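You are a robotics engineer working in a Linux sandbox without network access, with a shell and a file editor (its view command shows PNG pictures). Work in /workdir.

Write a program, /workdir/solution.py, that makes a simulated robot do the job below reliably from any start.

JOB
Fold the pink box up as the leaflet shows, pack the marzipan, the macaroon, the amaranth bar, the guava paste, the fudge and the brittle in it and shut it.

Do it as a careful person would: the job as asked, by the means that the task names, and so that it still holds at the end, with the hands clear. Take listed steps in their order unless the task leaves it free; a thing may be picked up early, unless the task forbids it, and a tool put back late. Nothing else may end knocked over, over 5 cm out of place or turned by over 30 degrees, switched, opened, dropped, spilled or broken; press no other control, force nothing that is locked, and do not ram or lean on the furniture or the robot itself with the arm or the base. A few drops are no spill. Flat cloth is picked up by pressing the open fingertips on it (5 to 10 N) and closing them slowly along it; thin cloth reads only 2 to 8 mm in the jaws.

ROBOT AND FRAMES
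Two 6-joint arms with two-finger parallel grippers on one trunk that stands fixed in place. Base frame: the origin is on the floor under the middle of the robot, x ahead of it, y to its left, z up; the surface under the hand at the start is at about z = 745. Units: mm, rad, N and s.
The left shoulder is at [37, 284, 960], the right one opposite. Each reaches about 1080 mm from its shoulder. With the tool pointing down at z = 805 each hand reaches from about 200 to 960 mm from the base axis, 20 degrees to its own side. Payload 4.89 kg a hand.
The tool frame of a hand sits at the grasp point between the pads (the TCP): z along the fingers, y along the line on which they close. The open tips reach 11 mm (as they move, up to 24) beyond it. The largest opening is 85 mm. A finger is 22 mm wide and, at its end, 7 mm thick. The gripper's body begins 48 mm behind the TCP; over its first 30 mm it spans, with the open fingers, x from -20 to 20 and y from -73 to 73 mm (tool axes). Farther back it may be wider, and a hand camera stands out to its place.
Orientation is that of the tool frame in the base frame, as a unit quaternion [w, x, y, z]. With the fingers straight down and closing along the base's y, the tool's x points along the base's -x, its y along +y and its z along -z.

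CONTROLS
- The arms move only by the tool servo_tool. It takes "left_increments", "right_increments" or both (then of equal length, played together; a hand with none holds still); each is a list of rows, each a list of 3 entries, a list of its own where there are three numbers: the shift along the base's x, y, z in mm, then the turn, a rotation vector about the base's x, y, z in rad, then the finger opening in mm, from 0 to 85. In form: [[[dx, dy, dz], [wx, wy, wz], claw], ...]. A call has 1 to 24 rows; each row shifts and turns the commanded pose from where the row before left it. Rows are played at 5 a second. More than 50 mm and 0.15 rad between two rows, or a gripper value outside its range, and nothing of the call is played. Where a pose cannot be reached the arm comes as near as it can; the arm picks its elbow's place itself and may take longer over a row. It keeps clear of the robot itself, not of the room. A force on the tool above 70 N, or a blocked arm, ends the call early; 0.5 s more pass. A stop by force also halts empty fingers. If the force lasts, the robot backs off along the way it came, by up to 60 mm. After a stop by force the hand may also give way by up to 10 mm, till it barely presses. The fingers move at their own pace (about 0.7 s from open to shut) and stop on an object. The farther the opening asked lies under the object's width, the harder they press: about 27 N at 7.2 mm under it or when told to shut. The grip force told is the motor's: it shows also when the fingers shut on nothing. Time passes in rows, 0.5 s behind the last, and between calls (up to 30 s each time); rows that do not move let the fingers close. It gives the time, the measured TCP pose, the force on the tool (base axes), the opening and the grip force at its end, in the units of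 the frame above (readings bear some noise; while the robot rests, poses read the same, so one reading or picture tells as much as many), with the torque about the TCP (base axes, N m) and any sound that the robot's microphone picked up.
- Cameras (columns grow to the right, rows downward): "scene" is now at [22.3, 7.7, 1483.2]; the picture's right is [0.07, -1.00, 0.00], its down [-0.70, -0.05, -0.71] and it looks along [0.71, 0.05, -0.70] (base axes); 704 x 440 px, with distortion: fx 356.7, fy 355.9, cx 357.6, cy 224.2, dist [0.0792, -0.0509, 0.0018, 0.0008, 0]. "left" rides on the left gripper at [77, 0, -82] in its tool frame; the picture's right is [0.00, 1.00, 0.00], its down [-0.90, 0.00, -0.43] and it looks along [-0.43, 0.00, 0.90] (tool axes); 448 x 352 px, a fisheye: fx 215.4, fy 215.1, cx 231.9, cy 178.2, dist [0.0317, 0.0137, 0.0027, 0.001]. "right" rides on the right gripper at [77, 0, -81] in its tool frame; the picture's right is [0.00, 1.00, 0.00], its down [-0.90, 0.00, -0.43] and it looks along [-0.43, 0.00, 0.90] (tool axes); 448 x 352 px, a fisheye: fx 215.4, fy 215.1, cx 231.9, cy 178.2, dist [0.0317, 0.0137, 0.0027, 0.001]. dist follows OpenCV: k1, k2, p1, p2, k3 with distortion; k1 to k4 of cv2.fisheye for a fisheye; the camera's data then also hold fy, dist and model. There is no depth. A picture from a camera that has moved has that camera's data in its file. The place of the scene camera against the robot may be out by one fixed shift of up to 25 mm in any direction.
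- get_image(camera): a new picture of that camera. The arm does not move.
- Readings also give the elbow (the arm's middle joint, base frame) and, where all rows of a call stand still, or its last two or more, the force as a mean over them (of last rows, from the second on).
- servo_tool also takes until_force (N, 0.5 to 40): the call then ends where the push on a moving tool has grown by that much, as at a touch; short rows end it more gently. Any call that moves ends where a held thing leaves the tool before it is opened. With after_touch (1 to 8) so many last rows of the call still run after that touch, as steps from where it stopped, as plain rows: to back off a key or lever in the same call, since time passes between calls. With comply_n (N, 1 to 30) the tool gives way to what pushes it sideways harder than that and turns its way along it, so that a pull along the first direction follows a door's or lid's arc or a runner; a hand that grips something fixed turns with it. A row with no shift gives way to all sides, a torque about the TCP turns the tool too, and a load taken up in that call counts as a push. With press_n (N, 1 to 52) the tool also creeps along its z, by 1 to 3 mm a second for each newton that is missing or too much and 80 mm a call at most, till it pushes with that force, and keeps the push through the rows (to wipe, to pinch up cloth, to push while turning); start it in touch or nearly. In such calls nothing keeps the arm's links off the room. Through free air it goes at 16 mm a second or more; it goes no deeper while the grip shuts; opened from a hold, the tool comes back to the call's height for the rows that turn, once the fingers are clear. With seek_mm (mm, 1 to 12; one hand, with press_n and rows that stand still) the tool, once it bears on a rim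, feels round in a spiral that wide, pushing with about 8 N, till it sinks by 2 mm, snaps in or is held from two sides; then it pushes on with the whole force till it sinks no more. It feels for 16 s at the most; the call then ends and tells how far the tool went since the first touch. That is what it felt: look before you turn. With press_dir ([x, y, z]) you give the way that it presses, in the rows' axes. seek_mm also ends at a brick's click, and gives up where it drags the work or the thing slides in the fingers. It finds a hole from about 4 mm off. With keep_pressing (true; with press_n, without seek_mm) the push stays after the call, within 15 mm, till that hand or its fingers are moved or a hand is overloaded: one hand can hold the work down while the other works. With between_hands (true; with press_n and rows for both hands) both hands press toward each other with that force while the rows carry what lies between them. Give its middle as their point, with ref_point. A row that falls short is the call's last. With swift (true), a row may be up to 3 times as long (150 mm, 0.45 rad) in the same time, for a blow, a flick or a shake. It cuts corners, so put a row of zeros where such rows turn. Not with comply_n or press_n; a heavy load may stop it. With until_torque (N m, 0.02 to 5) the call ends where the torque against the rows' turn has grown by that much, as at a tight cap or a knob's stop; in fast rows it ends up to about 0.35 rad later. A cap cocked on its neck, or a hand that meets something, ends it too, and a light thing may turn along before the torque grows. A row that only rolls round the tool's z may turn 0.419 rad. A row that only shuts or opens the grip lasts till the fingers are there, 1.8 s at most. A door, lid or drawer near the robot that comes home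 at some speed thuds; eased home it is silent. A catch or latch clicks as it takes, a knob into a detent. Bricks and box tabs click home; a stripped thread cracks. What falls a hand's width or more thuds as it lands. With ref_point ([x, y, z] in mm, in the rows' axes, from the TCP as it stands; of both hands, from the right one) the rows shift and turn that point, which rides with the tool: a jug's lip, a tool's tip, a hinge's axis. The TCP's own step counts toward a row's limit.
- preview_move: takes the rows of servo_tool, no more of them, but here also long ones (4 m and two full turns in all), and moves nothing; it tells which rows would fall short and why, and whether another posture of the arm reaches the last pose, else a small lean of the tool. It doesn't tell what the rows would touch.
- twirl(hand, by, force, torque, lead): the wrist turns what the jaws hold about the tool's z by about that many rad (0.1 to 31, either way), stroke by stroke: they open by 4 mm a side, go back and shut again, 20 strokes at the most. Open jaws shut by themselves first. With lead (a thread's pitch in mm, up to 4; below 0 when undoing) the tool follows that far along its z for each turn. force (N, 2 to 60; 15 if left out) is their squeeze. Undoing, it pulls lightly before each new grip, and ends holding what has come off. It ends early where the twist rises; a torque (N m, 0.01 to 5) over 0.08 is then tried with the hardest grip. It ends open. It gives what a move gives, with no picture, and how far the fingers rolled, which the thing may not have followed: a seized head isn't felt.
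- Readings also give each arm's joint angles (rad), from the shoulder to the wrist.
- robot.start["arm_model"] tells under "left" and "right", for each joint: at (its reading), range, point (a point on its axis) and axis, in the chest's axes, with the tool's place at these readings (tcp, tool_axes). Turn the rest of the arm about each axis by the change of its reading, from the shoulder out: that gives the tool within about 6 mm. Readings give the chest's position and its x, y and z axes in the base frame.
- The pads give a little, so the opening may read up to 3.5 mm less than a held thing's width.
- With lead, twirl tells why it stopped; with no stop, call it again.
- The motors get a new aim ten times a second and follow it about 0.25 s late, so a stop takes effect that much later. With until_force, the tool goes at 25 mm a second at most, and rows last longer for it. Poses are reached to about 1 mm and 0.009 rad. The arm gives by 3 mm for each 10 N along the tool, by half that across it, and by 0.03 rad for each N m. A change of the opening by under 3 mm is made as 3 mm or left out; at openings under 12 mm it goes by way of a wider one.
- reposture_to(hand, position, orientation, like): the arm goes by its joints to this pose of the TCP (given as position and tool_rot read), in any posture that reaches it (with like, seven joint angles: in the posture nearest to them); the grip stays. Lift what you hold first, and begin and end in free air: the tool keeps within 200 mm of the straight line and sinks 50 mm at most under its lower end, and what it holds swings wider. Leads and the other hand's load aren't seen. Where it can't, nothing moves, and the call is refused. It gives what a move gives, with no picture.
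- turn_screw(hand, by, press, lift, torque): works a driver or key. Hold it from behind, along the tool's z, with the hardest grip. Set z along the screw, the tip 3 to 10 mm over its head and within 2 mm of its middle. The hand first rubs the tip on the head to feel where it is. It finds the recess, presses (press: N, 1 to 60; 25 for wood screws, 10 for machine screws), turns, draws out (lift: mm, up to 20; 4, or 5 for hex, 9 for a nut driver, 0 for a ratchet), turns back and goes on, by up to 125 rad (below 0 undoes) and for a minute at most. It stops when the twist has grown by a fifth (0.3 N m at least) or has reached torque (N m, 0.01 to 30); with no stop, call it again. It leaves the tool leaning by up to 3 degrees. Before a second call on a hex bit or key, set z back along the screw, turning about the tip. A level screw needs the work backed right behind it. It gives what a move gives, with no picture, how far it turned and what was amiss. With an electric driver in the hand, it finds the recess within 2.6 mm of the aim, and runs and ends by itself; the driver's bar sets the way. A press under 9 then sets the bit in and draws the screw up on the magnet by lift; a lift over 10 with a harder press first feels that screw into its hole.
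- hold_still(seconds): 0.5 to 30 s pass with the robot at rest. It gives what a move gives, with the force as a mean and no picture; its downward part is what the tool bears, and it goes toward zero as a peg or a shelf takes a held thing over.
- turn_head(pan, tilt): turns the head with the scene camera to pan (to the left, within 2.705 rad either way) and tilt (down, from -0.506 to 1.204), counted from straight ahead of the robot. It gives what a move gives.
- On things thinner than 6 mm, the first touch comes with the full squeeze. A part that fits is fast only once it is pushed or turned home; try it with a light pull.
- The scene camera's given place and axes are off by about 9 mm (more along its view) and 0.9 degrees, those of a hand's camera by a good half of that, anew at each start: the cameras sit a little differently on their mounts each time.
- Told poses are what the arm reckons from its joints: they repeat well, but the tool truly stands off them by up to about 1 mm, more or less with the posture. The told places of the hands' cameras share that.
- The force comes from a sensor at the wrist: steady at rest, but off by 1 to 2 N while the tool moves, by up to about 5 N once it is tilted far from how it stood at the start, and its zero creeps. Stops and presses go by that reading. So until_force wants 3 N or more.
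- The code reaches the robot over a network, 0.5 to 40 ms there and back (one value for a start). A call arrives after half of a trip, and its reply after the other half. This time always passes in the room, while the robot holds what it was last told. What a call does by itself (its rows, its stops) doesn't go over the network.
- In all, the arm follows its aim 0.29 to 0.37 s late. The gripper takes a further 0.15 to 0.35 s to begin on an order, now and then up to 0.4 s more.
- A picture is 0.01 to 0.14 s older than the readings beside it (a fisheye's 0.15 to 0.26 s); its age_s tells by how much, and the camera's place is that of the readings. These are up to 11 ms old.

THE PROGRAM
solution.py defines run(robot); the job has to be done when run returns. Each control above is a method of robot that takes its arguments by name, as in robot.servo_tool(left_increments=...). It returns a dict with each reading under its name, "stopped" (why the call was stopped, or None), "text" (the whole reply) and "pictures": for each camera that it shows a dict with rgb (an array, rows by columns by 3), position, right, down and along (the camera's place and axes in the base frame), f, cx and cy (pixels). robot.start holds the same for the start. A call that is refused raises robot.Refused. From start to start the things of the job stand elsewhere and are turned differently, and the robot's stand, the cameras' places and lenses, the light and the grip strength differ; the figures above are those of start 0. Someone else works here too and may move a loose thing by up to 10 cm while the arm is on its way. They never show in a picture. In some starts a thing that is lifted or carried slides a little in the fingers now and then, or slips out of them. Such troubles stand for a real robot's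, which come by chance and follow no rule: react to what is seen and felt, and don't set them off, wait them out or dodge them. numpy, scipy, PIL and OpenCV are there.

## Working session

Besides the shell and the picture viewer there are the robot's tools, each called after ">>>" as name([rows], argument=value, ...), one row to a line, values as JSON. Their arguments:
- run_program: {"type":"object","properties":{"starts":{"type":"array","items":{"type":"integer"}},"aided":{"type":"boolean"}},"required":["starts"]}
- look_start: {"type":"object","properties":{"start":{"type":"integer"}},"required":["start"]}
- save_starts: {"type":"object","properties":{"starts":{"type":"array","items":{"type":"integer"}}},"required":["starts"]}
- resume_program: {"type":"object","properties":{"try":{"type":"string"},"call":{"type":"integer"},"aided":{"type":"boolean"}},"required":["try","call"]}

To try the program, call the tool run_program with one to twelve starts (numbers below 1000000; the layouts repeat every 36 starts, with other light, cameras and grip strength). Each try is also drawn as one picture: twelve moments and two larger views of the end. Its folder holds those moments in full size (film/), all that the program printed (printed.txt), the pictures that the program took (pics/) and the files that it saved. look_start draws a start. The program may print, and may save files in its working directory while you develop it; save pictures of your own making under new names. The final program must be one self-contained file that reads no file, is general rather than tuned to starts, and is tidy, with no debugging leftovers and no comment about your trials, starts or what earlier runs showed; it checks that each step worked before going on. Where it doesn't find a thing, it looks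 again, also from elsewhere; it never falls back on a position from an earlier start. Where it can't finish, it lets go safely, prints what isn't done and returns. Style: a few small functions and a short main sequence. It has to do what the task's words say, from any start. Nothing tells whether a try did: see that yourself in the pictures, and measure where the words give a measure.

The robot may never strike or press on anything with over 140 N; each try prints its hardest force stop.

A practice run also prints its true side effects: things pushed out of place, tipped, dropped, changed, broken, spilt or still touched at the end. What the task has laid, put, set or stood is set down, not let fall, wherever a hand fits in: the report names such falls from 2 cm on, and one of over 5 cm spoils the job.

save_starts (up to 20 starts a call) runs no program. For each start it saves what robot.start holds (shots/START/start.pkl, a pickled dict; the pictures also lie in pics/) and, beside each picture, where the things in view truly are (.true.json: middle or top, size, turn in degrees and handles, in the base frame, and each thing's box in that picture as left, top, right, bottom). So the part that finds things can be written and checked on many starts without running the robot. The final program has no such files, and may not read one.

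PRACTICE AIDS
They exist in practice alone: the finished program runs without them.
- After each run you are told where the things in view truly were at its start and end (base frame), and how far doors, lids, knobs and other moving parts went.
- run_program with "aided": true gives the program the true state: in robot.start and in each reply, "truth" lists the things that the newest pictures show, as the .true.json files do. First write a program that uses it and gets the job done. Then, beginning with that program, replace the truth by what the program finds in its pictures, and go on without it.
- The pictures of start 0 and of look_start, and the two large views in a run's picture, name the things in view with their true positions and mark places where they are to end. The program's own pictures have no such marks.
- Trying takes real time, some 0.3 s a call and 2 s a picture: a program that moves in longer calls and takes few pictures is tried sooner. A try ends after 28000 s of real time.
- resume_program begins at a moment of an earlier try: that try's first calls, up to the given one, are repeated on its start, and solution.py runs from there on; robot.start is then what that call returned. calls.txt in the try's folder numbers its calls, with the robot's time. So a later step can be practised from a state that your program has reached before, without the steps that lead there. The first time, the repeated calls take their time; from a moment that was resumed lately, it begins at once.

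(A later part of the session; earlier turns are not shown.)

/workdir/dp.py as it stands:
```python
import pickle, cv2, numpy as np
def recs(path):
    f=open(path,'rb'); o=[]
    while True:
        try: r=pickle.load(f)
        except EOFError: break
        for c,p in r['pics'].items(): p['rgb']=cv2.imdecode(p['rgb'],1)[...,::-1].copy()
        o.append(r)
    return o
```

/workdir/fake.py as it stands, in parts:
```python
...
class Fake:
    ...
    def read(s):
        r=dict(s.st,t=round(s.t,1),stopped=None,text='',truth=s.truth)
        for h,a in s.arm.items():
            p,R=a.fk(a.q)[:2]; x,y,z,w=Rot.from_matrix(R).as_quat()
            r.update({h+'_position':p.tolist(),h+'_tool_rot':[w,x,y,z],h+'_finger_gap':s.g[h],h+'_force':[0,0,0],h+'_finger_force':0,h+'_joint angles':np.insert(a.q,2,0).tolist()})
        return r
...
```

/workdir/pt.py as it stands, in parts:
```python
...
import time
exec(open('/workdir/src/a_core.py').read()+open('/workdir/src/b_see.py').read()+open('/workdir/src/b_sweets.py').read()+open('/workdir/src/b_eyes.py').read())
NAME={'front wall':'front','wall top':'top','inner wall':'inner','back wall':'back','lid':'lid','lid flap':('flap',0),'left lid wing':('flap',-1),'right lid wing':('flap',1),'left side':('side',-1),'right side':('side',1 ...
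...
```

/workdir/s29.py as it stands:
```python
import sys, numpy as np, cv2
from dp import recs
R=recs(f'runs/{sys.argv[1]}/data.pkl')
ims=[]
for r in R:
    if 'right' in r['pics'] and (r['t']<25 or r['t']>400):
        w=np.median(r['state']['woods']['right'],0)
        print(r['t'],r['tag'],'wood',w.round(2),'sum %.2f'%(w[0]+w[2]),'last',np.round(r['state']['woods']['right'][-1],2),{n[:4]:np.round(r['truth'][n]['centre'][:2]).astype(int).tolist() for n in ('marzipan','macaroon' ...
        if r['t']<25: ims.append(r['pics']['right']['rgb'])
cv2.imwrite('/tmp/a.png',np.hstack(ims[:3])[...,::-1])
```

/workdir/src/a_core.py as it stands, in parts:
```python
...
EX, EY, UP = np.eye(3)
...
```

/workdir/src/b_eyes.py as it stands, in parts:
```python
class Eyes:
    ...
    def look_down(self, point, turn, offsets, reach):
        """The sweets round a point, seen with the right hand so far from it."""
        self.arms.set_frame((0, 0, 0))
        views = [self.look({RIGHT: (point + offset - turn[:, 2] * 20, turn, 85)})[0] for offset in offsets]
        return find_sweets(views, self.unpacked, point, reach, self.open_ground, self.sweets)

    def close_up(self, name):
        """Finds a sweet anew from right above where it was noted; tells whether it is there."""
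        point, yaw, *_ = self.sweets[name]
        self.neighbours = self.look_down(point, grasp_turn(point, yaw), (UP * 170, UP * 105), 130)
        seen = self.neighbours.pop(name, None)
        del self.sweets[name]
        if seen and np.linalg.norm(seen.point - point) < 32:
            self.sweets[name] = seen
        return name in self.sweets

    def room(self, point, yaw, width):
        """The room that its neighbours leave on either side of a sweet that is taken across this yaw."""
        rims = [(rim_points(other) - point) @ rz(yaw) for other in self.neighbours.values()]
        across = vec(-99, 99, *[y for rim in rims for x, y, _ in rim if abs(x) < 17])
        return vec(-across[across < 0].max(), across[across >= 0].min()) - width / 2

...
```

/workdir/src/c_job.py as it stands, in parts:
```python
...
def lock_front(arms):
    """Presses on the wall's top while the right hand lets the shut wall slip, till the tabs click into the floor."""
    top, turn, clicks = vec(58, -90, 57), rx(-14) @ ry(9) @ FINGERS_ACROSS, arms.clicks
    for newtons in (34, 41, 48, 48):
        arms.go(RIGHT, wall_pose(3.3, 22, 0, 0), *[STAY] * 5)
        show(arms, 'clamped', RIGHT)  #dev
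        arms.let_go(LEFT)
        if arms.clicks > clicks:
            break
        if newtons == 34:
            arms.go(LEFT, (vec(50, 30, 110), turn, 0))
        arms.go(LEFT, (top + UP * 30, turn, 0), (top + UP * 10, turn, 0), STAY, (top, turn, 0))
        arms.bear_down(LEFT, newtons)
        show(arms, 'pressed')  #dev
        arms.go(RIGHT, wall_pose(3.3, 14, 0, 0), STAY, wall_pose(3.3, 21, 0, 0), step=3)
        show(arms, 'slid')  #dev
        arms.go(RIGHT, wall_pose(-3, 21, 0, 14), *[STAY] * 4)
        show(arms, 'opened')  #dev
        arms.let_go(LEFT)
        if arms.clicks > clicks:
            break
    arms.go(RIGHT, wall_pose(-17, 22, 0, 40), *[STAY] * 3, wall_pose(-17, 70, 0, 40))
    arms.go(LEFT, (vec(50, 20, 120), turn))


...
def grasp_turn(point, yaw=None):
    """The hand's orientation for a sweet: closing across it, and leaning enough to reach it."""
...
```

View /tmp/a.png

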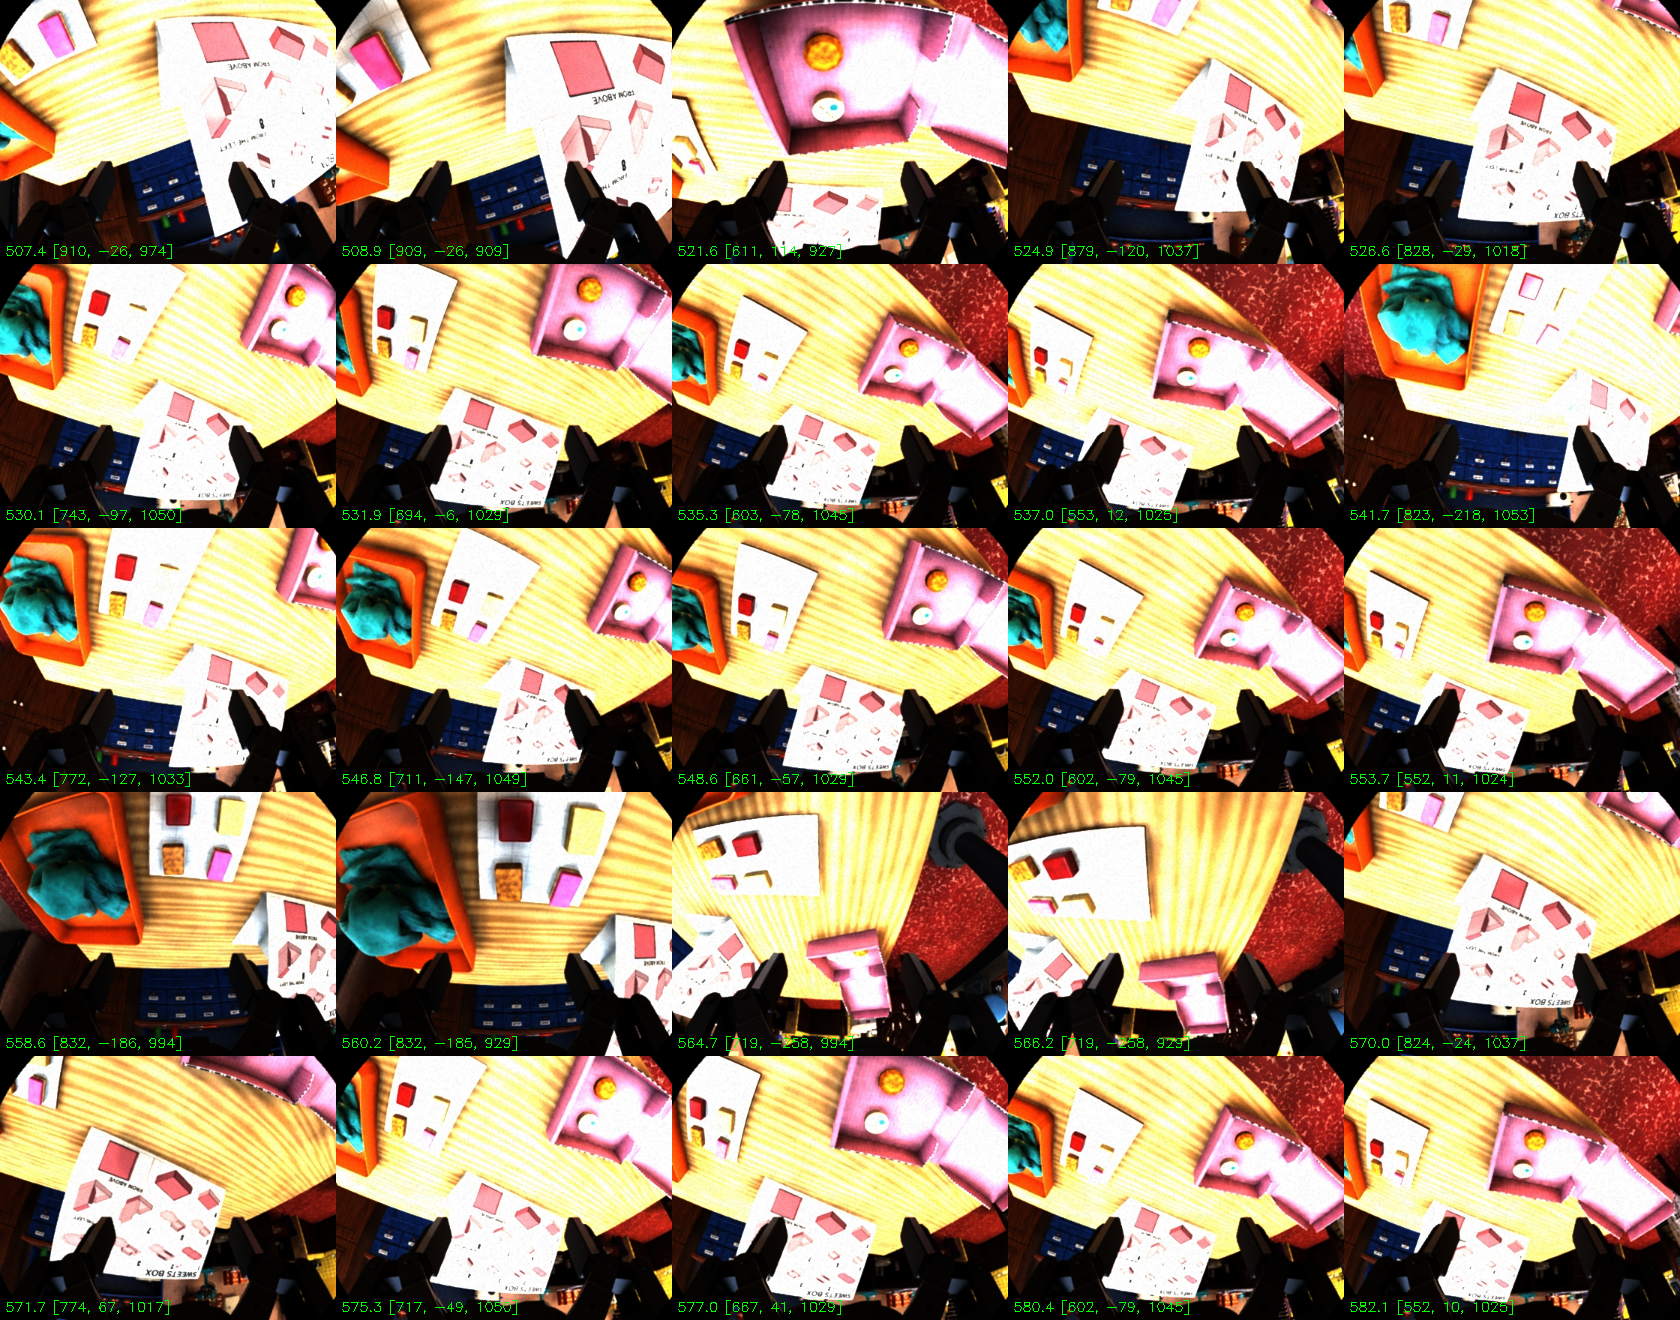

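```bash
cd /workdir; python - <<'E'
p='/workdir/src/b_eyes.py'; s=open(p).read()
a=s.index("    def close_up"); b=s.index("    def room")
s=s[:a]+'''    def close_up(self, name):
        """Finds a sweet anew from right above where it was noted, else from beside; tells whether it is there."""
        point, yaw, *_ = self.sweets[name]
        for aside in ((0, 0, 0), (55, -80, 0)):
            self.neighbours = self.look_down(point, grasp_turn(point, yaw), [UP * z + aside for z in (170, 105)], 130)
            seen = self.neighbours.pop(name, None)
            if seen and seen.score > 0.06 and np.linalg.norm(seen.point - point) < 32:
                self.sweets[name] = seen
                return True
        del self.sweets[name]
        return False

'''+s[b:]
open(p,'w').write(s)
E
./mk; python s29.py 042_start28 | cut -c1-200 | awk '$1>440 && $1<490'; python s29.py 042_start9 | cut -c1-200 | awk '$1>440 && $1<480'; grep -n "locks\|clamped\|pressed\|slid\|opened\|NOTE" runs/042_start39/log.txt | cut -c1-220 | head -30
```

```text
454.7 down marzipan wood [ 0.09 -0.18  5.47] sum 5.56 last [ 0.05 -0.19  5.51] {'maca': [704, -54], 'amar': [789, -117], 'guav': [719, -131], 'fudg': [804, -194], 'brit': [733, -207]}
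457.4 down marzipan wood [ 0.09 -0.18  5.47] sum 5.56 last [ 0.09 -0.19  5.46] {'maca': [704, -54], 'amar': [789, -117], 'guav': [719, -131], 'fudg': [804, -194], 'brit': [733, -207]}
458.9 down marzipan wood [ 0.09 -0.18  5.47] sum 5.56 last [ 0.12 -0.19  5.4 ] {'maca': [704, -54], 'amar': [789, -117], 'guav': [719, -131], 'fudg': [804, -194], 'brit': [733, -207]}
479.6 down marzipan wood [ 0.09 -0.18  5.47] sum 5.56 last [ 0.02 -0.18  5.54] {'maca': [767, -66], 'amar': [789, -117], 'guav': [719, -131], 'fudg': [804, -194], 'brit': [733, -207]}
482.5 down marzipan wood [ 0.09 -0.18  5.47] sum 5.56 last [ 0.1  -0.19  5.44] {'maca': [767, -66], 'amar': [789, -117], 'guav': [719, -131], 'fudg': [804, -194], 'brit': [733, -207]}
484.2 down marzipan wood [ 0.09 -0.18  5.46] sum 5.55 last [ 0.1  -0.19  5.46] {'maca': [767, -66], 'amar': [789, -117], 'guav': [719, -131], 'fudg': [804, -194], 'brit': [733, -207]}
487.2 down marzipan wood [ 0.09 -0.18  5.47] sum 5.56 last [ 0.04 -0.18  5.52] {'maca': [767, -66], 'amar': [789, -117], 'guav': [719, -131], 'fudg': [804, -194], 'brit': [733, -207]}
489.0 down marzipan wood [ 0.09 -0.18  5.47] sum 5.55 last [ 0.09 -0.19  5.46] {'maca': [767, -66], 'amar': [789, -117], 'guav': [719, -131], 'fudg': [804, -194], 'brit': [733, -207]}
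451.9 down macaroon wood [ 0.11 -0.18  5.37] sum 5.48 last [ 0.11 -0.19  5.43] {'amar': [819, -99], 'guav': [831, -170], 'fudg': [896, -86], 'brit': [908, -157]}
454.5 down macaroon wood [ 0.11 -0.18  5.37] sum 5.48 last [ 0.13 -0.21  5.31] {'amar': [819, -99], 'guav': [831, -170], 'fudg': [896, -86], 'brit': [908, -157]}
456.0 down macaroon wood [ 0.11 -0.18  5.37] sum 5.49 last [ 0.13 -0.2   5.4 ] {'amar': [819, -99], 'guav': [831, -170], 'fudg': [896, -86], 'brit': [908, -157]}
476.2 down macaroon wood [ 0.11 -0.18  5.38] sum 5.49 last [ 0.08 -0.18  5.48] {'amar': [768, -130], 'guav': [831, -170], 'fudg': [896, -86], 'brit': [908, -157]}
479.2 down macaroon wood [ 0.11 -0.18  5.38] sum 5.49 last [ 0.12 -0.2   5.41] {'amar': [768, -130], 'guav': [831, -170], 'fudg': [896, -86], 'brit': [908, -157]}
60:[239.5] clamped |r [-44 -92 22] F[-2 3 -6] g19 box 693 191 y-14 z750 t2 fw=89 iw=78 lbe=85 lfe=90 ls=92 rfe=90 wt=86 
61:[248.7] pressed |l [59 -91 52] F[-6 -1 33] g0 |r [-42 -93 22] F[0 -1 -6] g18 box 693 190 y-14 z748 t1 fw=89 iw=84 lfe=90 ls=89 rbe=85 rfe=90 rs=89 wt=82 
62:[250.7] slid |l [59 -91 52] F[-7 -1 35] g0 |r [-42 -93 21] F[2 0 -6] g18 box 693 190 y-14 fw=89 iw=84 lfe=90 ls=89 rbe=85 rfe=90 rs=89 wt=82 
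63:[252.8] opened |l [59 -91 52] F[-7 -1 36] g0 |r [-42 -93 21] F[1 -1 -7] g18 box 693 190 y-14 fw=89 iw=84 lfe=90 ls=89 rbe=85 rfe=90 rs=89 wt=83 
65:[257.6] clamped |r [-42 -93 24] F[-1 0 0] g16 box 693 192 y-13 z748 t1 fw=89 iw=94 lbe=85 lfe=90 ls=88 rfe=90 rs=88 wt=76 
66:[263.3] pressed |l [59 -91 54] F[-11 -2 40] g0 |r [-42 -93 22] F[2 0 -7] g15 box 693 192 y-13 fw=89 iw=96 lfe=90 ls=88 rbe=85 rfe=90 rs=88 wt=75 
67:[265.3] slid |l [59 -91 54] F[-10 -2 40] g0 |r [-42 -93 21] F[2 0 -4] g15 box 693 192 y-13 fw=89 iw=97 lfe=90 ls=88 rbe=85 rfe=90 rs=88 wt=74 
68:[267.4] opened |l [59 -91 54] F[-10 -2 39] g0 |r [-43 -93 23] F[-1 -2 -1] g14 box 693 192 y-13 fw=89 iw=97 lfe=90 ls=88 rbe=85 rfe=90 rs=88 wt=74 
70:[272.2] clamped |r [-42 -93 24] F[-1 -1 0] g13 box 694 192 y-13 fw=89 iw=102 lbe=85 lfe=90 ls=88 rfe=90 rs=88 wt=72 
71:   NOTE ['heard: click, click']
72:[277.9] pressed |l [59 -90 53] F[-13 0 45] g0 |r [-42 -94 23] F[2 0 -1] g10 box 695 193 y-13 z747 t1 fw=90 iw=97 lfe=90 ls=89 rbe=85 rfe=90 rs=89 wt=83 
73:[280.0] slid |l [59 -90 52] F[-11 0 47] g0 |r [-42 -94 22] F[3 1 0] g10 box 695 193 y-13 z747 t1 fw=90 iw=89 lfe=90 ls=89 rbe=85 rfe=90 rs=89 wt=92 
74:[283.1] opened |l [59 -90 52] F[-10 1 47] g0 |r [-42 -92 22] F[-1 -1 0] g14 box 695 193 y-13 fw=90 iw=86 lfe=90 ls=90 rbe=85 rfe=90 rs=90 wt=95 
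157:[649.4] pressed |l [1 -53 49] F[-1 0 3] g0 |r [-21 -124 69] F[-1 0 -1] g0 box 706 175 y17 fw=89 iw=86 lfe=90 lid=92 lf=89 rfe=90 rlw=90 wt=93 
```

```bash
cd /workdir; for r in 027 032 034 035 036 037 038 041 042; do ./lg $r 2>/dev/null | grep '^==' | awk -v r=$r '{printf "%s:%s ", $2,$8} END{print " <- " r}'; done; sed -n 50,60p runs/042_start39/log.txt | cut -c1-220; echo; grep -A12 "front up" runs/042_start9/log.txt | cut -c1-220
```

```text
39:1 42:3 44:1 45:1 46:1 48:1 49:1 51:2 56:1 68:1  <- 027
37:2 40:1 43:2 45:1 46:3 47:1 50:0 52:1 53:2 54:2 55:1 56:1  <- 032
40:1 50:1 58:1  <- 034
59:1 60:4 61:2 62:1 63:2 76:4  <- 035
54:1 64:1 65:1 66:1 69:4 71:3  <- 036
64:1 66:1 69:1 71:2  <- 037
41:0 48:0 64:0  <- 038
11:1 13:1 2:1 28:1 306:1 39:2 403:1 413:1 416:1 9:1  <- 041
11:1 28:1 306:1 39:3 403:1 9:1  <- 042
[197.9] box lifted |l [-92 35 49] F[-1 0 0] g3 |r [8 -188 57] F[-2 -2 -2] g60 box 689 190 y-15 z765 t8 lbe=85 lfe=84 ls=81 rfe=83 
[205.7] front up |r [7 -68 89] F[-1 -3 1] g61 box 692 191 y-14 fw=86 iw=5 lbe=85 lfe=89 ls=90 rfe=89 wt=6 
[209.3] LOOK [692.2 192.7 -13.6] q0.76 err [0.2 1.7 0.4] box 692 191 y-14 fw=39 lbe=85 lfe=86 ls=90 rfe=83 
   evidence 0.84 {'front': 39, ('side', -1): 90}
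[215.7] rolled |r [-22 -76 62] F[-1 -9 6] g0 box 693 191 y-14 fw=91 iw=11 lbe=85 lfe=112 ls=89 rfe=104 wt=65 
[221.5] pushed |r [-23 -58 24] F[-1 0 2] g0 box 693 192 y-14 fw=88 iw=48 lbe=85 lfe=90 ls=90 rfe=90 wt=91 
[226.6] LOOK [695.4 193.2 -14. ] q0.99 err [2.4 2.2 0. ] box 693 191 y-14 fw=51 iw=24 lbe=85 lfe=87 ls=89 rfe=83 wt=48 
   evidence 0.92 {'front': 51, 'top': 48, 'inner': 24}
[230.8] wall up |r [-43 -83 68] F[-1 -4 -1] g71 box 693 192 y-14 fw=90 iw=23 lbe=85 lfe=90 ls=89 rfe=98 wt=44 
[234.9] fold 148 |r [-42 -83 22] F[-1 -4 5] g32 box 694 193 y-14 fw=90 iw=49 lbe=85 lfe=90 ls=90 rfe=92 wt=94 
[239.5] clamped |r [-44 -92 22] F[-2 3 -6] g19 box 693 191 y-14 z750 t2 fw=89 iw=78 lbe=85 lfe=90 ls=92 rfe=90 wt=86 

[187.8] front up |r [8 -68 89] F[2 -1 0] g60 box 733 195 y-16 fw=85 iw=5 lbe=85 lfe=89 ls=90 rfe=88 wt=6 
[191.5] LOOK [733.  195.2 -15.6] q0.93 err [0.  0.2 0.4] box 733 195 y-16 fw=39 lbe=85 lfe=86 ls=90 rfe=87 
   evidence 0.88 {'front': 39, ('side', -1): 90}
[197.8] rolled |r [-22 -75 62] F[3 -3 9] g0 box 734 195 y-16 fw=91 iw=11 lbe=85 lfe=113 ls=90 rfe=104 wt=64 
[203.6] pushed |r [-22 -58 24] F[1 3 4] g0 box 734 195 y-16 fw=88 iw=60 lbe=85 lfe=90 ls=90 rfe=89 wt=84 
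[208.8] LOOK [734.4 195.9 -15.2] q0.95 err [0.4 0.9 0.8] box 734 195 y-16 fw=51 iw=31 lbe=85 lfe=87 ls=90 rfe=87 wt=44 
   evidence 0.92 {'front': 51, 'top': 48, 'inner': 24}
[212.9] wall up |r [-43 -84 66] F[2 -2 -2] g71 box 734 195 y-16 fw=85 iw=30 lbe=85 lfe=89 ls=90 rfe=91 wt=42 
[216.3] fold 148 |r [-42 -84 20] F[2 2 2] g29 box 734 196 y-16 fw=88 iw=60 lbe=85 lfe=90 ls=90 rfe=90 wt=89 
[221.0] clamped |r [-42 -93 23] F[-1 2 0] g10 box 735 195 y-16 z750 t2 fw=90 iw=110 lbe=85 lfe=90 ls=92 rfe=90 wt=70 
   NOTE ['heard: click, click']
[230.4] pressed |l [60 -90 53] F[-5 0 32] g0 |r [-42 -94 22] F[1 2 -2] g10 box 732 195 y-15 z748 t1 fw=90 iw=100 lfe=90 ls=91 rbe=85 rfe=90 rs=89 wt=80 
[232.4] slid |l [60 -90 53] F[-6 0 34] g0 |r [-42 -94 21] F[0 1 0] g10 box 733 195 y-15 fw=90 iw=99 lfe=90 ls=91 rbe=85 rfe=90 rs=89 wt=81 
```

```bash
cd /workdir; for r in 035_start60 035_start76 036_start69 036_start71 032_start46; do echo "== $r"; awk '/pushed/{p=1} /carried|lid up/{p=0} p' runs/$r/log.txt | grep -v "slid\|opened" | sed 's/box [0-9]* [0-9]* y-*[0-9]*//; s/lbe=[0-9]* //; s/rbe=[0-9]* //' | cut -c1-170; done
```

```text
== 035_start60
[196.4] pushed |r [-23 -58 25] F[1 1 4] g0  fw=90 iw=41 lfe=90 ls=90 rfe=91 wt=97 
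[201.8] LOOK [684.2 192.8 -15.4] q0.92 err [-2.8  1.8 -0.4]  fw=51 iw=20 lfe=87 ls=90 rfe=82 wt=53 
   evidence 0.92 {'front': 51, 'top': 48, 'inner': 24}
[205.9] wall up |r [-43 -83 68] F[1 -2 1] g71  fw=89 iw=19 lfe=90 ls=90 rfe=98 wt=48 
[210.1] fold 148 |r [-42 -84 20] F[1 0 3] g31  fw=90 iw=47 lfe=90 ls=90 rfe=91 wt=98 
[214.3] clamped |r [-43 -91 22] F[0 4 0] g20  z749 t1 fw=89 iw=74 lfe=90 ls=91 rfe=90 wt=89 
[225.8] pressed |l [58 -91 52] F[-7 -2 33] g0 |r [-42 -93 22] F[2 0 -2] g19  z748 t1 fw=89 iw=78 lfe=90 ls=89 rfe=90 rs=89 wt=86 
   ASTRAY left [-0.5 -0.2 -9.8]
[234.6] clamped |r [-42 -93 24] F[0 0 1] g18  z748 t1 fw=89 iw=86 lfe=90 ls=89 rfe=90 rs=89 wt=81 
[240.7] pressed |l [59 -91 52] F[-10 -3 42] g0 |r [-42 -94 22] F[3 -1 -8] g17  fw=89 iw=88 lfe=90 ls=88 rfe=90 rs=88 wt=80 
   ASTRAY left [  0.6   0.4 -10.9]
[249.6] clamped |r [-42 -93 24] F[0 0 1] g15  z748 t1 fw=89 iw=95 lfe=90 ls=88 rfe=90 rs=88 wt=75 
[255.6] pressed |l [58 -91 53] F[-11 -3 47] g0 |r [-42 -93 22] F[4 0 -7] g14  fw=89 iw=98 lfe=90 ls=88 rfe=90 rs=88 wt=74 
   ASTRAY left [ -0.5  -0.1 -11.5]
[266.3] clamped |r [-42 -92 23] F[0 0 1] g13  fw=89 iw=103 lfe=90 ls=88 rfe=90 rs=88 wt=71 
   NOTE ['heard: click, click']
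[272.3] pressed |l [59 -90 52] F[-13 0 46] g0 |r [-42 -94 22] F[3 1 -5] g10  fw=90 iw=90 lfe=90 ls=89 rfe=90 rs=89 wt=91 
   ASTRAY left [ -0.4   0.1 -12.1]
[286.7] LOOK [688.  192.  -15.5] q0.85 err [-2.   1.  -0.5]  fw=89 iw=86 lfe=90 ls=90 rs=90 wt=93 
   evidence 0.96 {'front': 89, 'top': 90, 'inner': 88, ('side', -1): 89, ('side', 1): 89}
goal [704. 170.  20.]
== 035_start76
[196.3] pushed |r [-21 -59 24] F[-1 1 3] g0  fw=89 iw=45 lfe=90 ls=90 rfe=90 wt=96 
[201.7] LOOK [688.  231.6 -15. ] q0.93 err [ 1.  -0.4  1. ]  fw=51 iw=22 lfe=87 ls=90 rfe=82 wt=52 
   evidence 0.93 {'front': 51, 'top': 48, 'inner': 24}
[205.7] wall up |r [-41 -84 67] F[-3 -3 -2] g71  fw=85 iw=21 lfe=89 ls=90 rfe=93 wt=47 
[209.2] fold 148 |r [-40 -84 19] F[1 0 2] g28  fw=89 iw=52 lfe=90 ls=90 rfe=90 wt=97 
[213.4] clamped |r [-42 -91 21] F[-1 9 0] g19  z748 t1 fw=89 iw=78 lfe=90 ls=91 rfe=90 wt=86 
[222.9] pressed |l [59 -91 52] F[-7 -4 33] g0 |r [-40 -94 22] F[1 0 -8] g17  fw=89 iw=88 lfe=90 ls=88 rfe=90 rs=88 wt=79 
   ASTRAY left [-0.2 -0.1 -9.6]
[232.1] clamped |r [-40 -94 23] F[0 0 0] g15  z748 t1 fw=89 iw=96 lfe=90 ls=88 rfe=90 rs=88 wt=75 
[238.1] pressed |l [59 -91 53] F[-10 -4 42] g0 |r [-40 -94 22] F[3 0 -6] g14  fw=89 iw=97 lfe=90 ls=88 rfe=90 rs=88 wt=74 
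   ASTRAY left [ -0.2   0.1 -10.3]
[248.3] clamped |r [-41 -94 23] F[0 0 1] g14  fw=89 iw=101 lfe=90 ls=88 rfe=90 rs=88 wt=72 
[254.3] pressed |l [59 -90 53] F[-13 -2 48] g0 |r [-41 -94 22] F[3 2 -5] g12  fw=90 iw=106 lfe=90 ls=88 rfe=90 rs=88 wt=70 
   ASTRAY left [  0.3   0.  -11. ]
[265.1] clamped |r [-41 -95 23] F[-1 0 -1] g10  fw=90 iw=109 lfe=90 ls=88 rfe=90 rs=88 wt=71 
   NOTE ['heard: click, click']
[271.1] pressed |l [58 -90 52] F[-11 -1 45] g0 |r [-41 -95 22] F[3 2 -1] g10  fw=90 iw=93 lfe=90 ls=89 rfe=90 rs=89 wt=87 
   ASTRAY left [ -0.5   0.3 -11.7]
[286.2] LOOK [689.3 230.3 -15.4] q0.77 err [ 2.3  0.3 -0.4]  fw=90 iw=86 lfe=90 ls=90 rs=90 wt=93 
   evidence 0.94 {'front': 89, 'top': 90, 'inner': 88, ('side', -1): 89, ('side', 1): 89}
goal [706. 170.  20.]
== 036_start69
[221.3] pushed |r [-23 -57 25] F[0 1 3] g0  fw=90 iw=42 lfe=90 ls=90 rfe=92 wt=94 
[226.6] LOOK [695.1 193.3 -12.6] q0.99 err [1.1 1.3 0.4]  fw=51 iw=20 lfe=87 ls=90 rfe=83 wt=51 
   evidence 0.94 {'front': 51, 'top': 48, 'inner': 24}
[230.7] wall up |r [-43 -83 67] F[0 -2 0] g71  fw=87 iw=20 lfe=89 ls=90 rfe=95 wt=46 
[234.2] fold 148 |r [-42 -83 20] F[2 0 2] g30  fw=90 iw=49 lfe=90 ls=90 rfe=92 wt=97 
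[238.4] clamped |r [-43 -91 22] F[0 5 -3] g19  z750 t2 fw=89 iw=79 lfe=90 ls=91 rfe=90 wt=86 
[248.1] pressed |l [59 -91 52] F[-9 -1 34] g0 |r [-42 -93 22] F[2 0 -5] g18  z747 t1 fw=89 iw=84 lfe=90 ls=89 rfe=90 rs=89 wt=82 
   ASTRAY left [ 0.3  0.1 -9.9]
[257.4] clamped |r [-42 -93 24] F[1 0 1] g16  z748 t1 fw=89 iw=93 lfe=90 ls=88 rfe=90 rs=88 wt=76 
[263.4] pressed |l [59 -91 54] F[-10 -1 40] g0 |r [-42 -93 22] F[4 0 -5] g15  fw=89 iw=96 lfe=90 ls=88 rfe=90 rs=88 wt=75 
   ASTRAY left [ -0.2  -0.4 -10.8]
[272.7] clamped |r [-42 -93 23] F[0 0 0] g14  fw=89 iw=100 lfe=90 ls=88 rfe=90 rs=88 wt=72 
[278.8] pressed |l [59 -90 54] F[-13 -1 47] g0 |r [-42 -93 23] F[4 1 0] g13  fw=89 iw=103 lfe=90 ls=88 rfe=90 rs=88 wt=71 
   ASTRAY left [  0.5  -0.  -10.9]
[289.5] clamped |r [-42 -94 23] F[0 0 0] g9  fw=90 iw=109 lfe=90 ls=88 rfe=90 rs=88 wt=71 
   NOTE ['heard: click, click']
[295.6] pressed |l [59 -90 52] F[-14 1 45] g0 |r [-42 -94 22] F[4 0 -7] g10  fw=90 iw=91 lfe=90 ls=89 rfe=90 rs=89 wt=90 
   ASTRAY left [  0.1   0.4 -12.7]
[309.9] LOOK [698.2 193.3 -12.6] q0.79 err [2.2 0.3 0.4]  fw=90 iw=86 lfe=90 ls=90 rs=90 wt=93 
   evidence 0.91 {'front': 89, 'top': 90, 'inner': 88, ('side', -1): 89, ('side', 1): 89}
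goal [706. 170.  20.]
== 036_start71
[223.7] pushed |r [-22 -57 26] F[0 0 5] g0  fw=90 iw=35 lfe=90 ls=90 rfe=91 wt=98 
[229.0] LOOK [684.3 305.  -15.2] q0.97 err [-2.7  3.  -0.2]  fw=51 iw=16 lfe=87 ls=90 rfe=83 wt=53 
   evidence 0.92 {'front': 51, 'top': 48, 'inner': 24}
[233.2] wall up |r [-43 -83 68] F[0 -4 0] g71  fw=89 iw=16 lfe=90 ls=90 rfe=97 wt=48 
[237.4] fold 148 |r [-43 -83 20] F[-1 -2 3] g31  fw=90 iw=48 lfe=90 ls=90 rfe=90 wt=96 
[242.4] clamped |r [-43 -92 23] F[-1 5 -4] g18  z750 t2 fw=89 iw=82 lfe=90 ls=91 rfe=90 wt=83 
[251.8] pressed |l [58 -90 52] F[-7 -3 33] g0 |r [-42 -93 23] F[2 0 -6] g17  z748 t1 fw=89 iw=86 lfe=90 ls=88 rfe=90 rs=88 wt=81 
   ASTRAY left [-0.1  0.3 -8.7]
[261.8] clamped |r [-41 -92 24] F[0 -1 2] g15  z748 t1 fw=89 iw=94 lfe=90 ls=88 rfe=90 rs=88 wt=76 
[267.9] pressed |l [58 -91 53] F[-12 -2 41] g0 |r [-41 -93 22] F[3 0 -6] g14  fw=89 iw=98 lfe=90 ls=88 rfe=90 rs=88 wt=74 
   ASTRAY left [-0.4 -0.1 -9. ]
[279.9] clamped |r [-42 -93 24] F[0 0 0] g10  fw=90 iw=110 lfe=90 ls=88 rfe=90 rs=88 wt=70 
   NOTE ['heard: click, click']
[286.0] pressed |l [59 -89 51] F[-10 0 45] g0 |r [-41 -94 23] F[3 1 -6] g10  fw=90 iw=89 lfe=90 ls=89 rfe=90 rs=89 wt=92 
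   ASTRAY left [ -0.    0.2 -12.1]
[300.8] LOOK [690.4 304.2 -15.3] q0.86 err [ 1.4  1.2 -0.3]  fw=89 iw=86 lfe=90 ls=90 rs=90 wt=93 
   evidence 0.95 {'front': 89, 'top': 90, 'inner': 88, ('side', -1): 89, ('side', 1): 89}
goal [704. 200.  20.]
== 032_start46
[203.2] pushed |r [-24 -57 24] F[0 1 4] g0  fw=89 iw=42 lfe=90 ls=90 rfe=90 wt=96 
[208.3] LOOK [690.7 193.5 -13.4] q0.97 err [-0.3  0.5  0.6]  fw=51 iw=20 lfe=87 ls=90 rfe=84 wt=52 
   evidence 0.94 {'front': 51, 'top': 48, 'inner': 24}
[212.3] wall up |r [-44 -82 67] F[-2 1 -2] g71  fw=87 iw=20 lfe=89 ls=90 rfe=95 wt=47 
[215.8] fold 148 |r [-43 -83 20] F[1 2 3] g30  fw=90 iw=48 lfe=90 ls=90 rfe=92 wt=97 
[220.4] clamped |r [-44 -91 23] F[-1 9 -3] g18  z750 t2 fw=89 iw=82 lfe=90 ls=92 rfe=90 wt=83 
[229.6] pressed |l [59 -91 52] F[-5 -2 33] g0 |r [-43 -93 22] F[1 0 -6] g16  fw=89 iw=90 lfe=90 ls=88 rfe=90 rs=88 wt=79 
   ASTRAY left [ -0.3   0.2 -10.4]
[238.6] clamped |r [-43 -93 24] F[0 0 2] g14  fw=89 iw=99 lfe=90 ls=88 rfe=90 rs=88 wt=73 
[244.4] pressed |l [58 -91 54] F[-12 0 40] g0 |r [-42 -93 22] F[3 0 -5] g13  fw=89 iw=103 lfe=90 ls=88 rfe=90 rs=88 wt=71 
   ASTRAY left [  0.2   0.1 -10.6]
[255.1] clamped |r [-43 -93 24] F[0 0 0] g9  fw=90 iw=109 lfe=90 ls=88 rfe=90 rs=88 wt=71 
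   NOTE ['heard: click, click']
[260.9] pressed |l [58 -90 52] F[-14 -1 46] g0 |r [-42 -93 22] F[4 2 1] g10  fw=90 iw=97 lfe=90 ls=89 rfe=90 rs=89 wt=84 
   ASTRAY left [ -0.3   0.3 -13.1]
[275.5] LOOK [692.  193.9 -12.9] q0.82 err [ 1.  -0.1  0.1]  fw=89 iw=86 lfe=90 ls=90 rs=90 wt=93 
   evidence 0.96 {'front': 89, 'top': 90, 'inner': 88, ('side', -1): 89, ('side', 1): 89}
goal [704. 170.  20.]
```

```bash
cd /workdir; sed -i 's/for newtons in (34, 41, 48, 48):/for newtons in (34, 41, 48, 48, 48, 48, 48):/' src/c_job.py; ./mk; python -c "import ast;ast.parse(open('solution.py').read())"
```

```text
(no output)
```

>>> run_program(starts=[403,39,43,71], aided=true)

```text
start 403: the program ran to its end; ended at 674 s after 398 calls; force stops 0; side effects: none; picture: runs/043_start403/film.png
truly, at the start (base frame, mm): pink box middle [824.0, 221.0, 746.0], turned -17.0 degrees; marzipan middle [804.0, -101.0, 762.0], turned -1.0 degrees; pink box inside top [824.0, 223.0, 748.0], turned -17.0 degrees; macaroon middle [798.0, -172.0, 764.0], turned -8.0 degrees; amaranth bar middle [882.0, -107.0, 763.0], turned 1.0 degrees; guava paste middle [876.0, -179.0, 763.0], turned -1.0 degrees; fudge middle [960.0, -114.0, 763.0], turned -8.0 degrees; brittle middle [954.0, -185.0, 762.0], turned 1.0 degrees; pink box left front ear middle [677.0, 137.0, 746.0], turned to -0.0 degrees (shut 90.0, open 0.0); pink box left side middle [712.0, 254.0, 746.0], turned to 0.0 degrees (shut 90.0, open 0.0); pink box front wall middle [789.0, 104.0, 746.0], turned to -0.0 degrees (shut 90.0, open 0.0); pink box wall top middle [781.0, 77.0, 746.0], turned to -0.0 degrees (shut 90.0, open 0.0); pink box inner wall middle [773.0, 50.0, 746.0], turned to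 0.0 degrees (shut 90.0, open 0.0); pink box left back ear middle [747.0, 370.0, 746.0], turned to 0.0 degrees (shut 90.0, open 0.0); pink box back wall middle [858.0, 338.0, 746.0], turned to -0.0 degrees (shut 90.0, open 0.0); pink box right front ear middle [901.0, 70.0, 746.0], turned to -0.0 degrees (shut 90.0, open 0.0)
truly, at the end (base frame, mm): pink box middle [705.0, 168.0, 746.0], turned 18.0 degrees; marzipan middle [757.0, 136.0, 756.0], turned -27.0 degrees; pink box inside top [705.0, 170.0, 748.0], turned 18.0 degrees; macaroon middle [688.0, 114.0, 758.0], turned -47.0 degrees; amaranth bar middle [882.0, -107.0, 763.0], turned 1.0 degrees; guava paste middle [673.0, 163.0, 757.0], turned 18.0 degrees; fudge middle [723.0, 237.0, 757.0], turned 17.0 degrees; brittle middle [741.0, 188.0, 756.0], turned 18.0 degrees; pink box lid flap middle [616.0, 446.0, 880.0], turned to 84.0 degrees (shut 90.0, open 0.0); pink box wall top middle [734.0, 79.0, 796.0], turned to 93.0 degrees (shut 90.0, open 0.0); pink box left side middle [618.0, 140.0, 772.0], turned to 89.5 degrees (shut 90.0, open 0.0); pink box inner wall middle [733.0, 83.0, 772.0], turned to 86.2 degrees (shut 90.0, open 0.0); pink box front wall middle [735.0, 76.0, 772.0], turned to 89.4 degrees (shut 90.0, open 0.0); pink box lid middle [638.0, 378.0, 816.0], turned to -0.7 degrees (shut 90.0, open 0.0); pink box left lid wing middle [559.0, 345.0, 835.0], turned to 94.1 degrees (shut 90.0, open 0.0); pink box right lid wing middle [723.0, 398.0, 835.0], turned to 91.1 degrees (shut 90.0, open 0.0)
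truly, parts that move: pink box left front ear turns from 90 (shut) to 0 (open) degrees: -0 at the start, -9.1 to 157.7 on the way, 89.6 at the end; pink box left side turns from 90 (shut) to 0 (open) degrees: 0 at the start, 0 to 139 on the way, 89.5 at the end; pink box front wall turns from 90 (shut) to 0 (open) degrees: -0 at the start, -0 to 91.5 on the way, 89.4 at the end; pink box wall top turns from 90 (shut) to 0 (open) degrees: -0 at the start, -0.2 to 94.4 on the way, 93 at the end; pink box inner wall turns from 90 (shut) to 0 (open) degrees: 0 at the start, 0 to 110.4 on the way, 86.2 at the end; pink box left back ear turns from 90 (shut) to 0 (open) degrees: 0 at the start, -9.1 to 160 on the way, 86.5 at the end; pink box back wall turns from 90 (shut) to 0 (open) degrees: -0 at the start, -0.2 to 30 on the way, 30 at the end; pink box right front ear turns from 90 (shut) to 0 (open) degrees: -0 at the start, -7.5 to 159 on the way, 89.6 at the end
Not done (the brittle is not to be seen): packing the sweets, shutting the lid

start 39: the program ran to its end; ended at 591 s after 316 calls; force stops 0; side effects: none; picture: runs/043_start39/film.png
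truly, at the start (base frame, mm): pink box middle [824.0, 229.0, 746.0], turned -5.0 degrees; marzipan middle [856.0, -78.0, 762.0], turned -3.0 degrees; pink box inside top [824.0, 231.0, 748.0], turned -5.0 degrees; macaroon middle [846.0, -150.0, 764.0], turned -10.0 degrees; amaranth bar middle [933.0, -88.0, 763.0], turned -1.0 degrees; guava paste middle [924.0, -160.0, 763.0], turned -3.0 degrees; fudge middle [1010.0, -98.0, 763.0], turned -10.0 degrees; brittle middle [1001.0, -169.0, 762.0], turned -1.0 degrees; pink box left side middle [707.0, 238.0, 746.0], turned to 0.0 degrees (shut 90.0, open 0.0); pink box left back ear middle [717.0, 359.0, 746.0], turned to 0.0 degrees (shut 90.0, open 0.0); pink box left front ear middle [698.0, 116.0, 746.0], turned to -0.0 degrees (shut 90.0, open 0.0); pink box back wall middle [833.0, 350.0, 746.0], turned to -0.0 degrees (shut 90.0, open 0.0); pink box left lid wing middle [736.0, 478.0, 746.0], turned to 0.0 degrees (shut 90.0, open 0.0); pink box front wall middle [814.0, 108.0, 746.0], turned to -0.0 degrees (shut 90.0, open 0.0); pink box wall top middle [812.0, 79.0, 746.0], turned to -0.0 degrees (shut 90.0, open 0.0); pink box lid middle [842.0, 466.0, 746.0], turned to 0.0 degrees (shut 90.0, open 0.0)
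truly, at the end (base frame, mm): pink box middle [705.0, 175.0, 746.0], turned 17.0 degrees; pink box wall top middle [732.0, 86.0, 796.0], turned to 93.6 degrees (shut 90.0, open 0.0); pink box front wall middle [733.0, 83.0, 772.0], turned to 89.5 degrees (shut 90.0, open 0.0); pink box lid flap middle [730.0, 94.0, 780.0], turned to 88.2 degrees (shut 90.0, open 0.0); pink box inner wall middle [731.0, 89.0, 771.0], turned to 85.5 degrees (shut 90.0, open 0.0); pink box lid middle [703.0, 182.0, 799.0], turned to 91.3 degrees (shut 90.0, open 0.0); pink box left lid wing middle [622.0, 153.0, 779.0], turned to 91.7 degrees (shut 90.0, open 0.0); pink box left side middle [618.0, 149.0, 772.0], turned to 89.7 degrees (shut 90.0, open 0.0); pink box right side middle [793.0, 202.0, 772.0], turned to 89.6 degrees (shut 90.0, open 0.0); sweets board middle [928.0, -124.0, 749.0], turned -97.0 degrees; pink box back wall middle [677.0, 269.0, 772.0], turned to 87.4 degrees (shut 90.0, open 0.0); teal t-shirt middle [976.0, -362.0, 781.0], its own corners (two of the hem, then the upper outer ends) [[981.0, -441.0, 750.0], [972.0, -369.0, 750.0], [1074.0, -313.0, 750.0], [899.0, -417.0, 750.0]], the middle of its top edge [999.0, -278.0, 754.0], 21% lying open
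truly, parts that move: pink box left side turns from 90 (shut) to 0 (open) degrees: 0 at the start, 0 to 136.8 on the way, 89.7 at the end; pink box left back ear turns from 90 (shut) to 0 (open) degrees: 0 at the start, -4.6 to 162.2 on the way, 84.8 at the end; pink box left front ear turns from 90 (shut) to 0 (open) degrees: -0 at the start, -4.6 to 158.7 on the way, 89.6 at the end; pink box back wall turns from 90 (shut) to 0 (open) degrees: -0 at the start, -0.3 to 87.4 on the way, 87.4 at the end; pink box left lid wing turns from 90 (shut) to 0 (open) degrees: 0 at the start, 0 to 162.1 on the way, 91.7 at the end; pink box front wall turns from 90 (shut) to 0 (open) degrees: -0 at the start, -0 to 91.6 on the way, 89.5 at the end; pink box wall top turns from 90 (shut) to 0 (open) degrees: -0 at the start, -0.1 to 94.5 on the way, 93.6 at the end; pink box lid turns from 90 (shut) to 0 (open) degrees: 0 at the start, -0.7 to 91.6 on the way, 91.3 at the end
The box is folded, packed and shut.

start 43: the program ran to its end; ended at 622 s after 338 calls; force stops 0; side effects: none; picture: runs/043_start43/film.png
truly, at the start (base frame, mm): pink box middle [824.0, 221.0, 746.0], turned -17.0 degrees; marzipan middle [804.0, -101.0, 762.0], turned -1.0 degrees; pink box inside top [824.0, 223.0, 748.0], turned -17.0 degrees; macaroon middle [798.0, -172.0, 764.0], turned -8.0 degrees; amaranth bar middle [882.0, -107.0, 763.0], turned 1.0 degrees; guava paste middle [876.0, -179.0, 763.0], turned -1.0 degrees; fudge middle [960.0, -114.0, 763.0], turned -8.0 degrees; brittle middle [954.0, -185.0, 762.0], turned 1.0 degrees; pink box left front ear middle [677.0, 137.0, 746.0], turned to -0.0 degrees (shut 90.0, open 0.0); pink box left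 side middle [712.0, 254.0, 746.0], turned to 0.0 degrees (shut 90.0, open 0.0); pink box wall top middle [781.0, 77.0, 746.0], turned to -0.0 degrees (shut 90.0, open 0.0); pink box front wall middle [789.0, 104.0, 746.0], turned to -0.0 degrees (shut 90.0, open 0.0); pink box inner wall middle [773.0, 50.0, 746.0], turned to 0.0 degrees (shut 90.0, open 0.0); pink box left back ear middle [747.0, 370.0, 746.0], turned to 0.0 degrees (shut 90.0, open 0.0); sweets board middle [879.0, -143.0, 749.0], turned -95.0 degrees
truly, at the end (base frame, mm): pink box middle [706.0, 175.0, 746.0], turned 16.0 degrees; pink box wall top middle [732.0, 85.0, 796.0], turned to 91.8 degrees (shut 90.0, open 0.0); pink box front wall middle [733.0, 82.0, 772.0], turned to 89.4 degrees (shut 90.0, open 0.0); pink box lid flap middle [730.0, 93.0, 779.0], turned to 88.0 degrees (shut 90.0, open 0.0); pink box inner wall middle [731.0, 89.0, 772.0], turned to 87.3 degrees (shut 90.0, open 0.0); pink box lid middle [704.0, 182.0, 798.0], turned to 91.5 degrees (shut 90.0, open 0.0); pink box left lid wing middle [623.0, 154.0, 779.0], turned to 94.2 degrees (shut 90.0, open 0.0); pink box left side middle [618.0, 149.0, 772.0], turned to 89.9 degrees (shut 90.0, open 0.0); sweets board middle [879.0, -143.0, 749.0], turned -95.0 degrees; pink box right side middle [794.0, 201.0, 772.0], turned to 89.4 degrees (shut 90.0, open 0.0); pink box back wall middle [679.0, 269.0, 772.0], turned to 87.4 degrees (shut 90.0, open 0.0); teal t-shirt middle [976.0, -362.0, 781.0], its own corners (two of the hem, then the upper outer ends) [[981.0, -441.0, 750.0], [972.0, -369.0, 750.0], [1074.0, -313.0, 750.0], [899.0, -417.0, 750.0]], the middle of its top edge [999.0, -278.0, 754.0], 21% lying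 open
truly, parts that move: pink box left front ear turns from 90 (shut) to 0 (open) degrees: -0 at the start, -7.1 to 159.8 on the way, 89.6 at the end; pink box left side turns from 90 (shut) to 0 (open) degrees: 0 at the start, 0 to 138 on the way, 89.9 at the end; pink box wall top turns from 90 (shut) to 0 (open) degrees: -0 at the start, -0.1 to 94.3 on the way, 91.8 at the end; pink box front wall turns from 90 (shut) to 0 (open) degrees: -0 at the start, -0 to 91.5 on the way, 89.4 at the end; pink box inner wall turns from 90 (shut) to 0 (open) degrees: 0 at the start, 0 to 110.4 on the way, 87.3 at the end; pink box left back ear turns from 90 (shut) to 0 (open) degrees: 0 at the start, -7 to 160.1 on the way, 87.2 at the end; pink box back wall turns from 90 (shut) to 0 (open) degrees: -0 at the start, -0.2 to 87.4 on the way, 87.4 at the end; pink box lid turns from 90 (shut) to 0 (open) degrees: 0 at the start, -0.7 to 91.6 on the way, 91.5 at the end
The box is folded, packed and shut.

start 71: the program ran to its end; ended at 594 s after 315 calls; force stops 0; side effects: none; picture: runs/043_start71/film.png
truly, at the start (base frame, mm): pink box middle [799.0, 336.0, 746.0], turned 9.0 degrees; marzipan middle [747.0, 0.0, 762.0], turned 10.0 degrees; pink box inside top [798.0, 338.0, 748.0], turned 9.0 degrees; macaroon middle [755.0, -71.0, 764.0], turned 3.0 degrees; amaranth bar middle [824.0, 9.0, 763.0], turned 12.0 degrees; guava paste middle [832.0, -63.0, 763.0], turned 10.0 degrees; fudge middle [902.0, 17.0, 763.0], turned 3.0 degrees; brittle middle [910.0, -54.0, 762.0], turned 12.0 degrees; pink box left side middle [683.0, 318.0, 746.0], turned to 0.0 degrees (shut 90.0, open 0.0); pink box left front ear middle [702.0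, 197.0, 746.0], turned to -0.0 degrees (shut 90.0, open 0.0); pink box left back ear middle [665.0, 438.0, 746.0], turned to 0.0 degrees (shut 90.0, open 0.0); pink box front wall middle [817.0, 216.0, 746.0], turned to -0.0 degrees (shut 90.0, open 0.0); pink box wall top middle [821.0, 188.0, 746.0], turned to -0.0 degrees (shut 90.0, open 0.0); pink box back wall middle [780.0, 456.0, 746.0], turned to -0.0 degrees (shut 90.0, open 0.0); pink box inner wall middle [826.0, 160.0, 746.0], turned to 0.0 degrees (shut 90.0, open 0.0); pink box left lid wing middle [656.0, 559.0, 746.0], turned to 0.0 degrees (shut 90.0, open 0.0)
truly, at the end (base frame, mm): pink box middle [705.0, 204.0, 746.0], turned 17.0 degrees; pink box wall top middle [732.0, 114.0, 796.0], turned to 93.3 degrees (shut 90.0, open 0.0); pink box front wall middle [733.0, 111.0, 772.0], turned to 89.5 degrees (shut 90.0, open 0.0); pink box lid flap middle [730.0, 122.0, 779.0], turned to 88.0 degrees (shut 90.0, open 0.0); pink box inner wall middle [731.0, 118.0, 772.0], turned to 85.9 degrees (shut 90.0, open 0.0); sweets board middle [828.0, -27.0, 749.0], turned -84.0 degrees; pink box lid middle [703.0, 210.0, 798.0], turned to 91.5 degrees (shut 90.0, open 0.0); pink box left lid wing middle [622.0, 182.0, 779.0], turned to 91.6 degrees (shut 90.0, open 0.0); pink box left side middle [618.0, 177.0, 772.0], turned to 91.0 degrees (shut 90.0, open 0.0); pink box right side middle [793.0, 230.0, 772.0], turned to 89.6 degrees (shut 90.0, open 0.0); pink box back wall middle [677.0, 297.0, 772.0], turned to 87.4 degrees (shut 90.0, open 0.0); teal t-shirt middle [976.0, -262.0, 781.0], its own corners (two of the hem, then the upper outer ends) [[981.0, -341.0, 750.0], [972.0, -269.0, 750.0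], [1074.0, -213.0, 750.0], [899.0, -317.0, 750.0]], the middle of its top edge [999.0, -178.0, 754.0], 21% lying open; washing tray middle [985.0, -265.0, 775.0], turned 0.0 degrees
truly, parts that move: pink box left side turns from 90 (shut) to 0 (open) degrees: 0 at the start, 0 to 137.1 on the way, 91 at the end; pink box left front ear turns from 90 (shut) to 0 (open) degrees: -0 at the start, -5.2 to 158.5 on the way, 89.6 at the end; pink box left back ear turns from 90 (shut) to 0 (open) degrees: 0 at the start, -5.2 to 160.7 on the way, 86.7 at the end; pink box front wall turns from 90 (shut) to 0 (open) degrees: -0 at the start, -0.1 to 91.5 on the way, 89.5 at the end; pink box wall top turns from 90 (shut) to 0 (open) degrees: -0 at the start, -0.1 to 94.2 on the way, 93.3 at the end; pink box back wall turns from 90 (shut) to 0 (open) degrees: -0 at the start, -2.2 to 87.4 on the way, 87.4 at the end; pink box inner wall turns from 90 (shut) to 0 (open) degrees: 0 at the start, 0 to 110.4 on the way, 85.9 at the end; pink box left lid wing turns from 90 (shut) to 0 (open) degrees: 0 at the start, -0.1 to 161.9 on the way, 91.6 at the end
The box is folded, packed and shut.
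```

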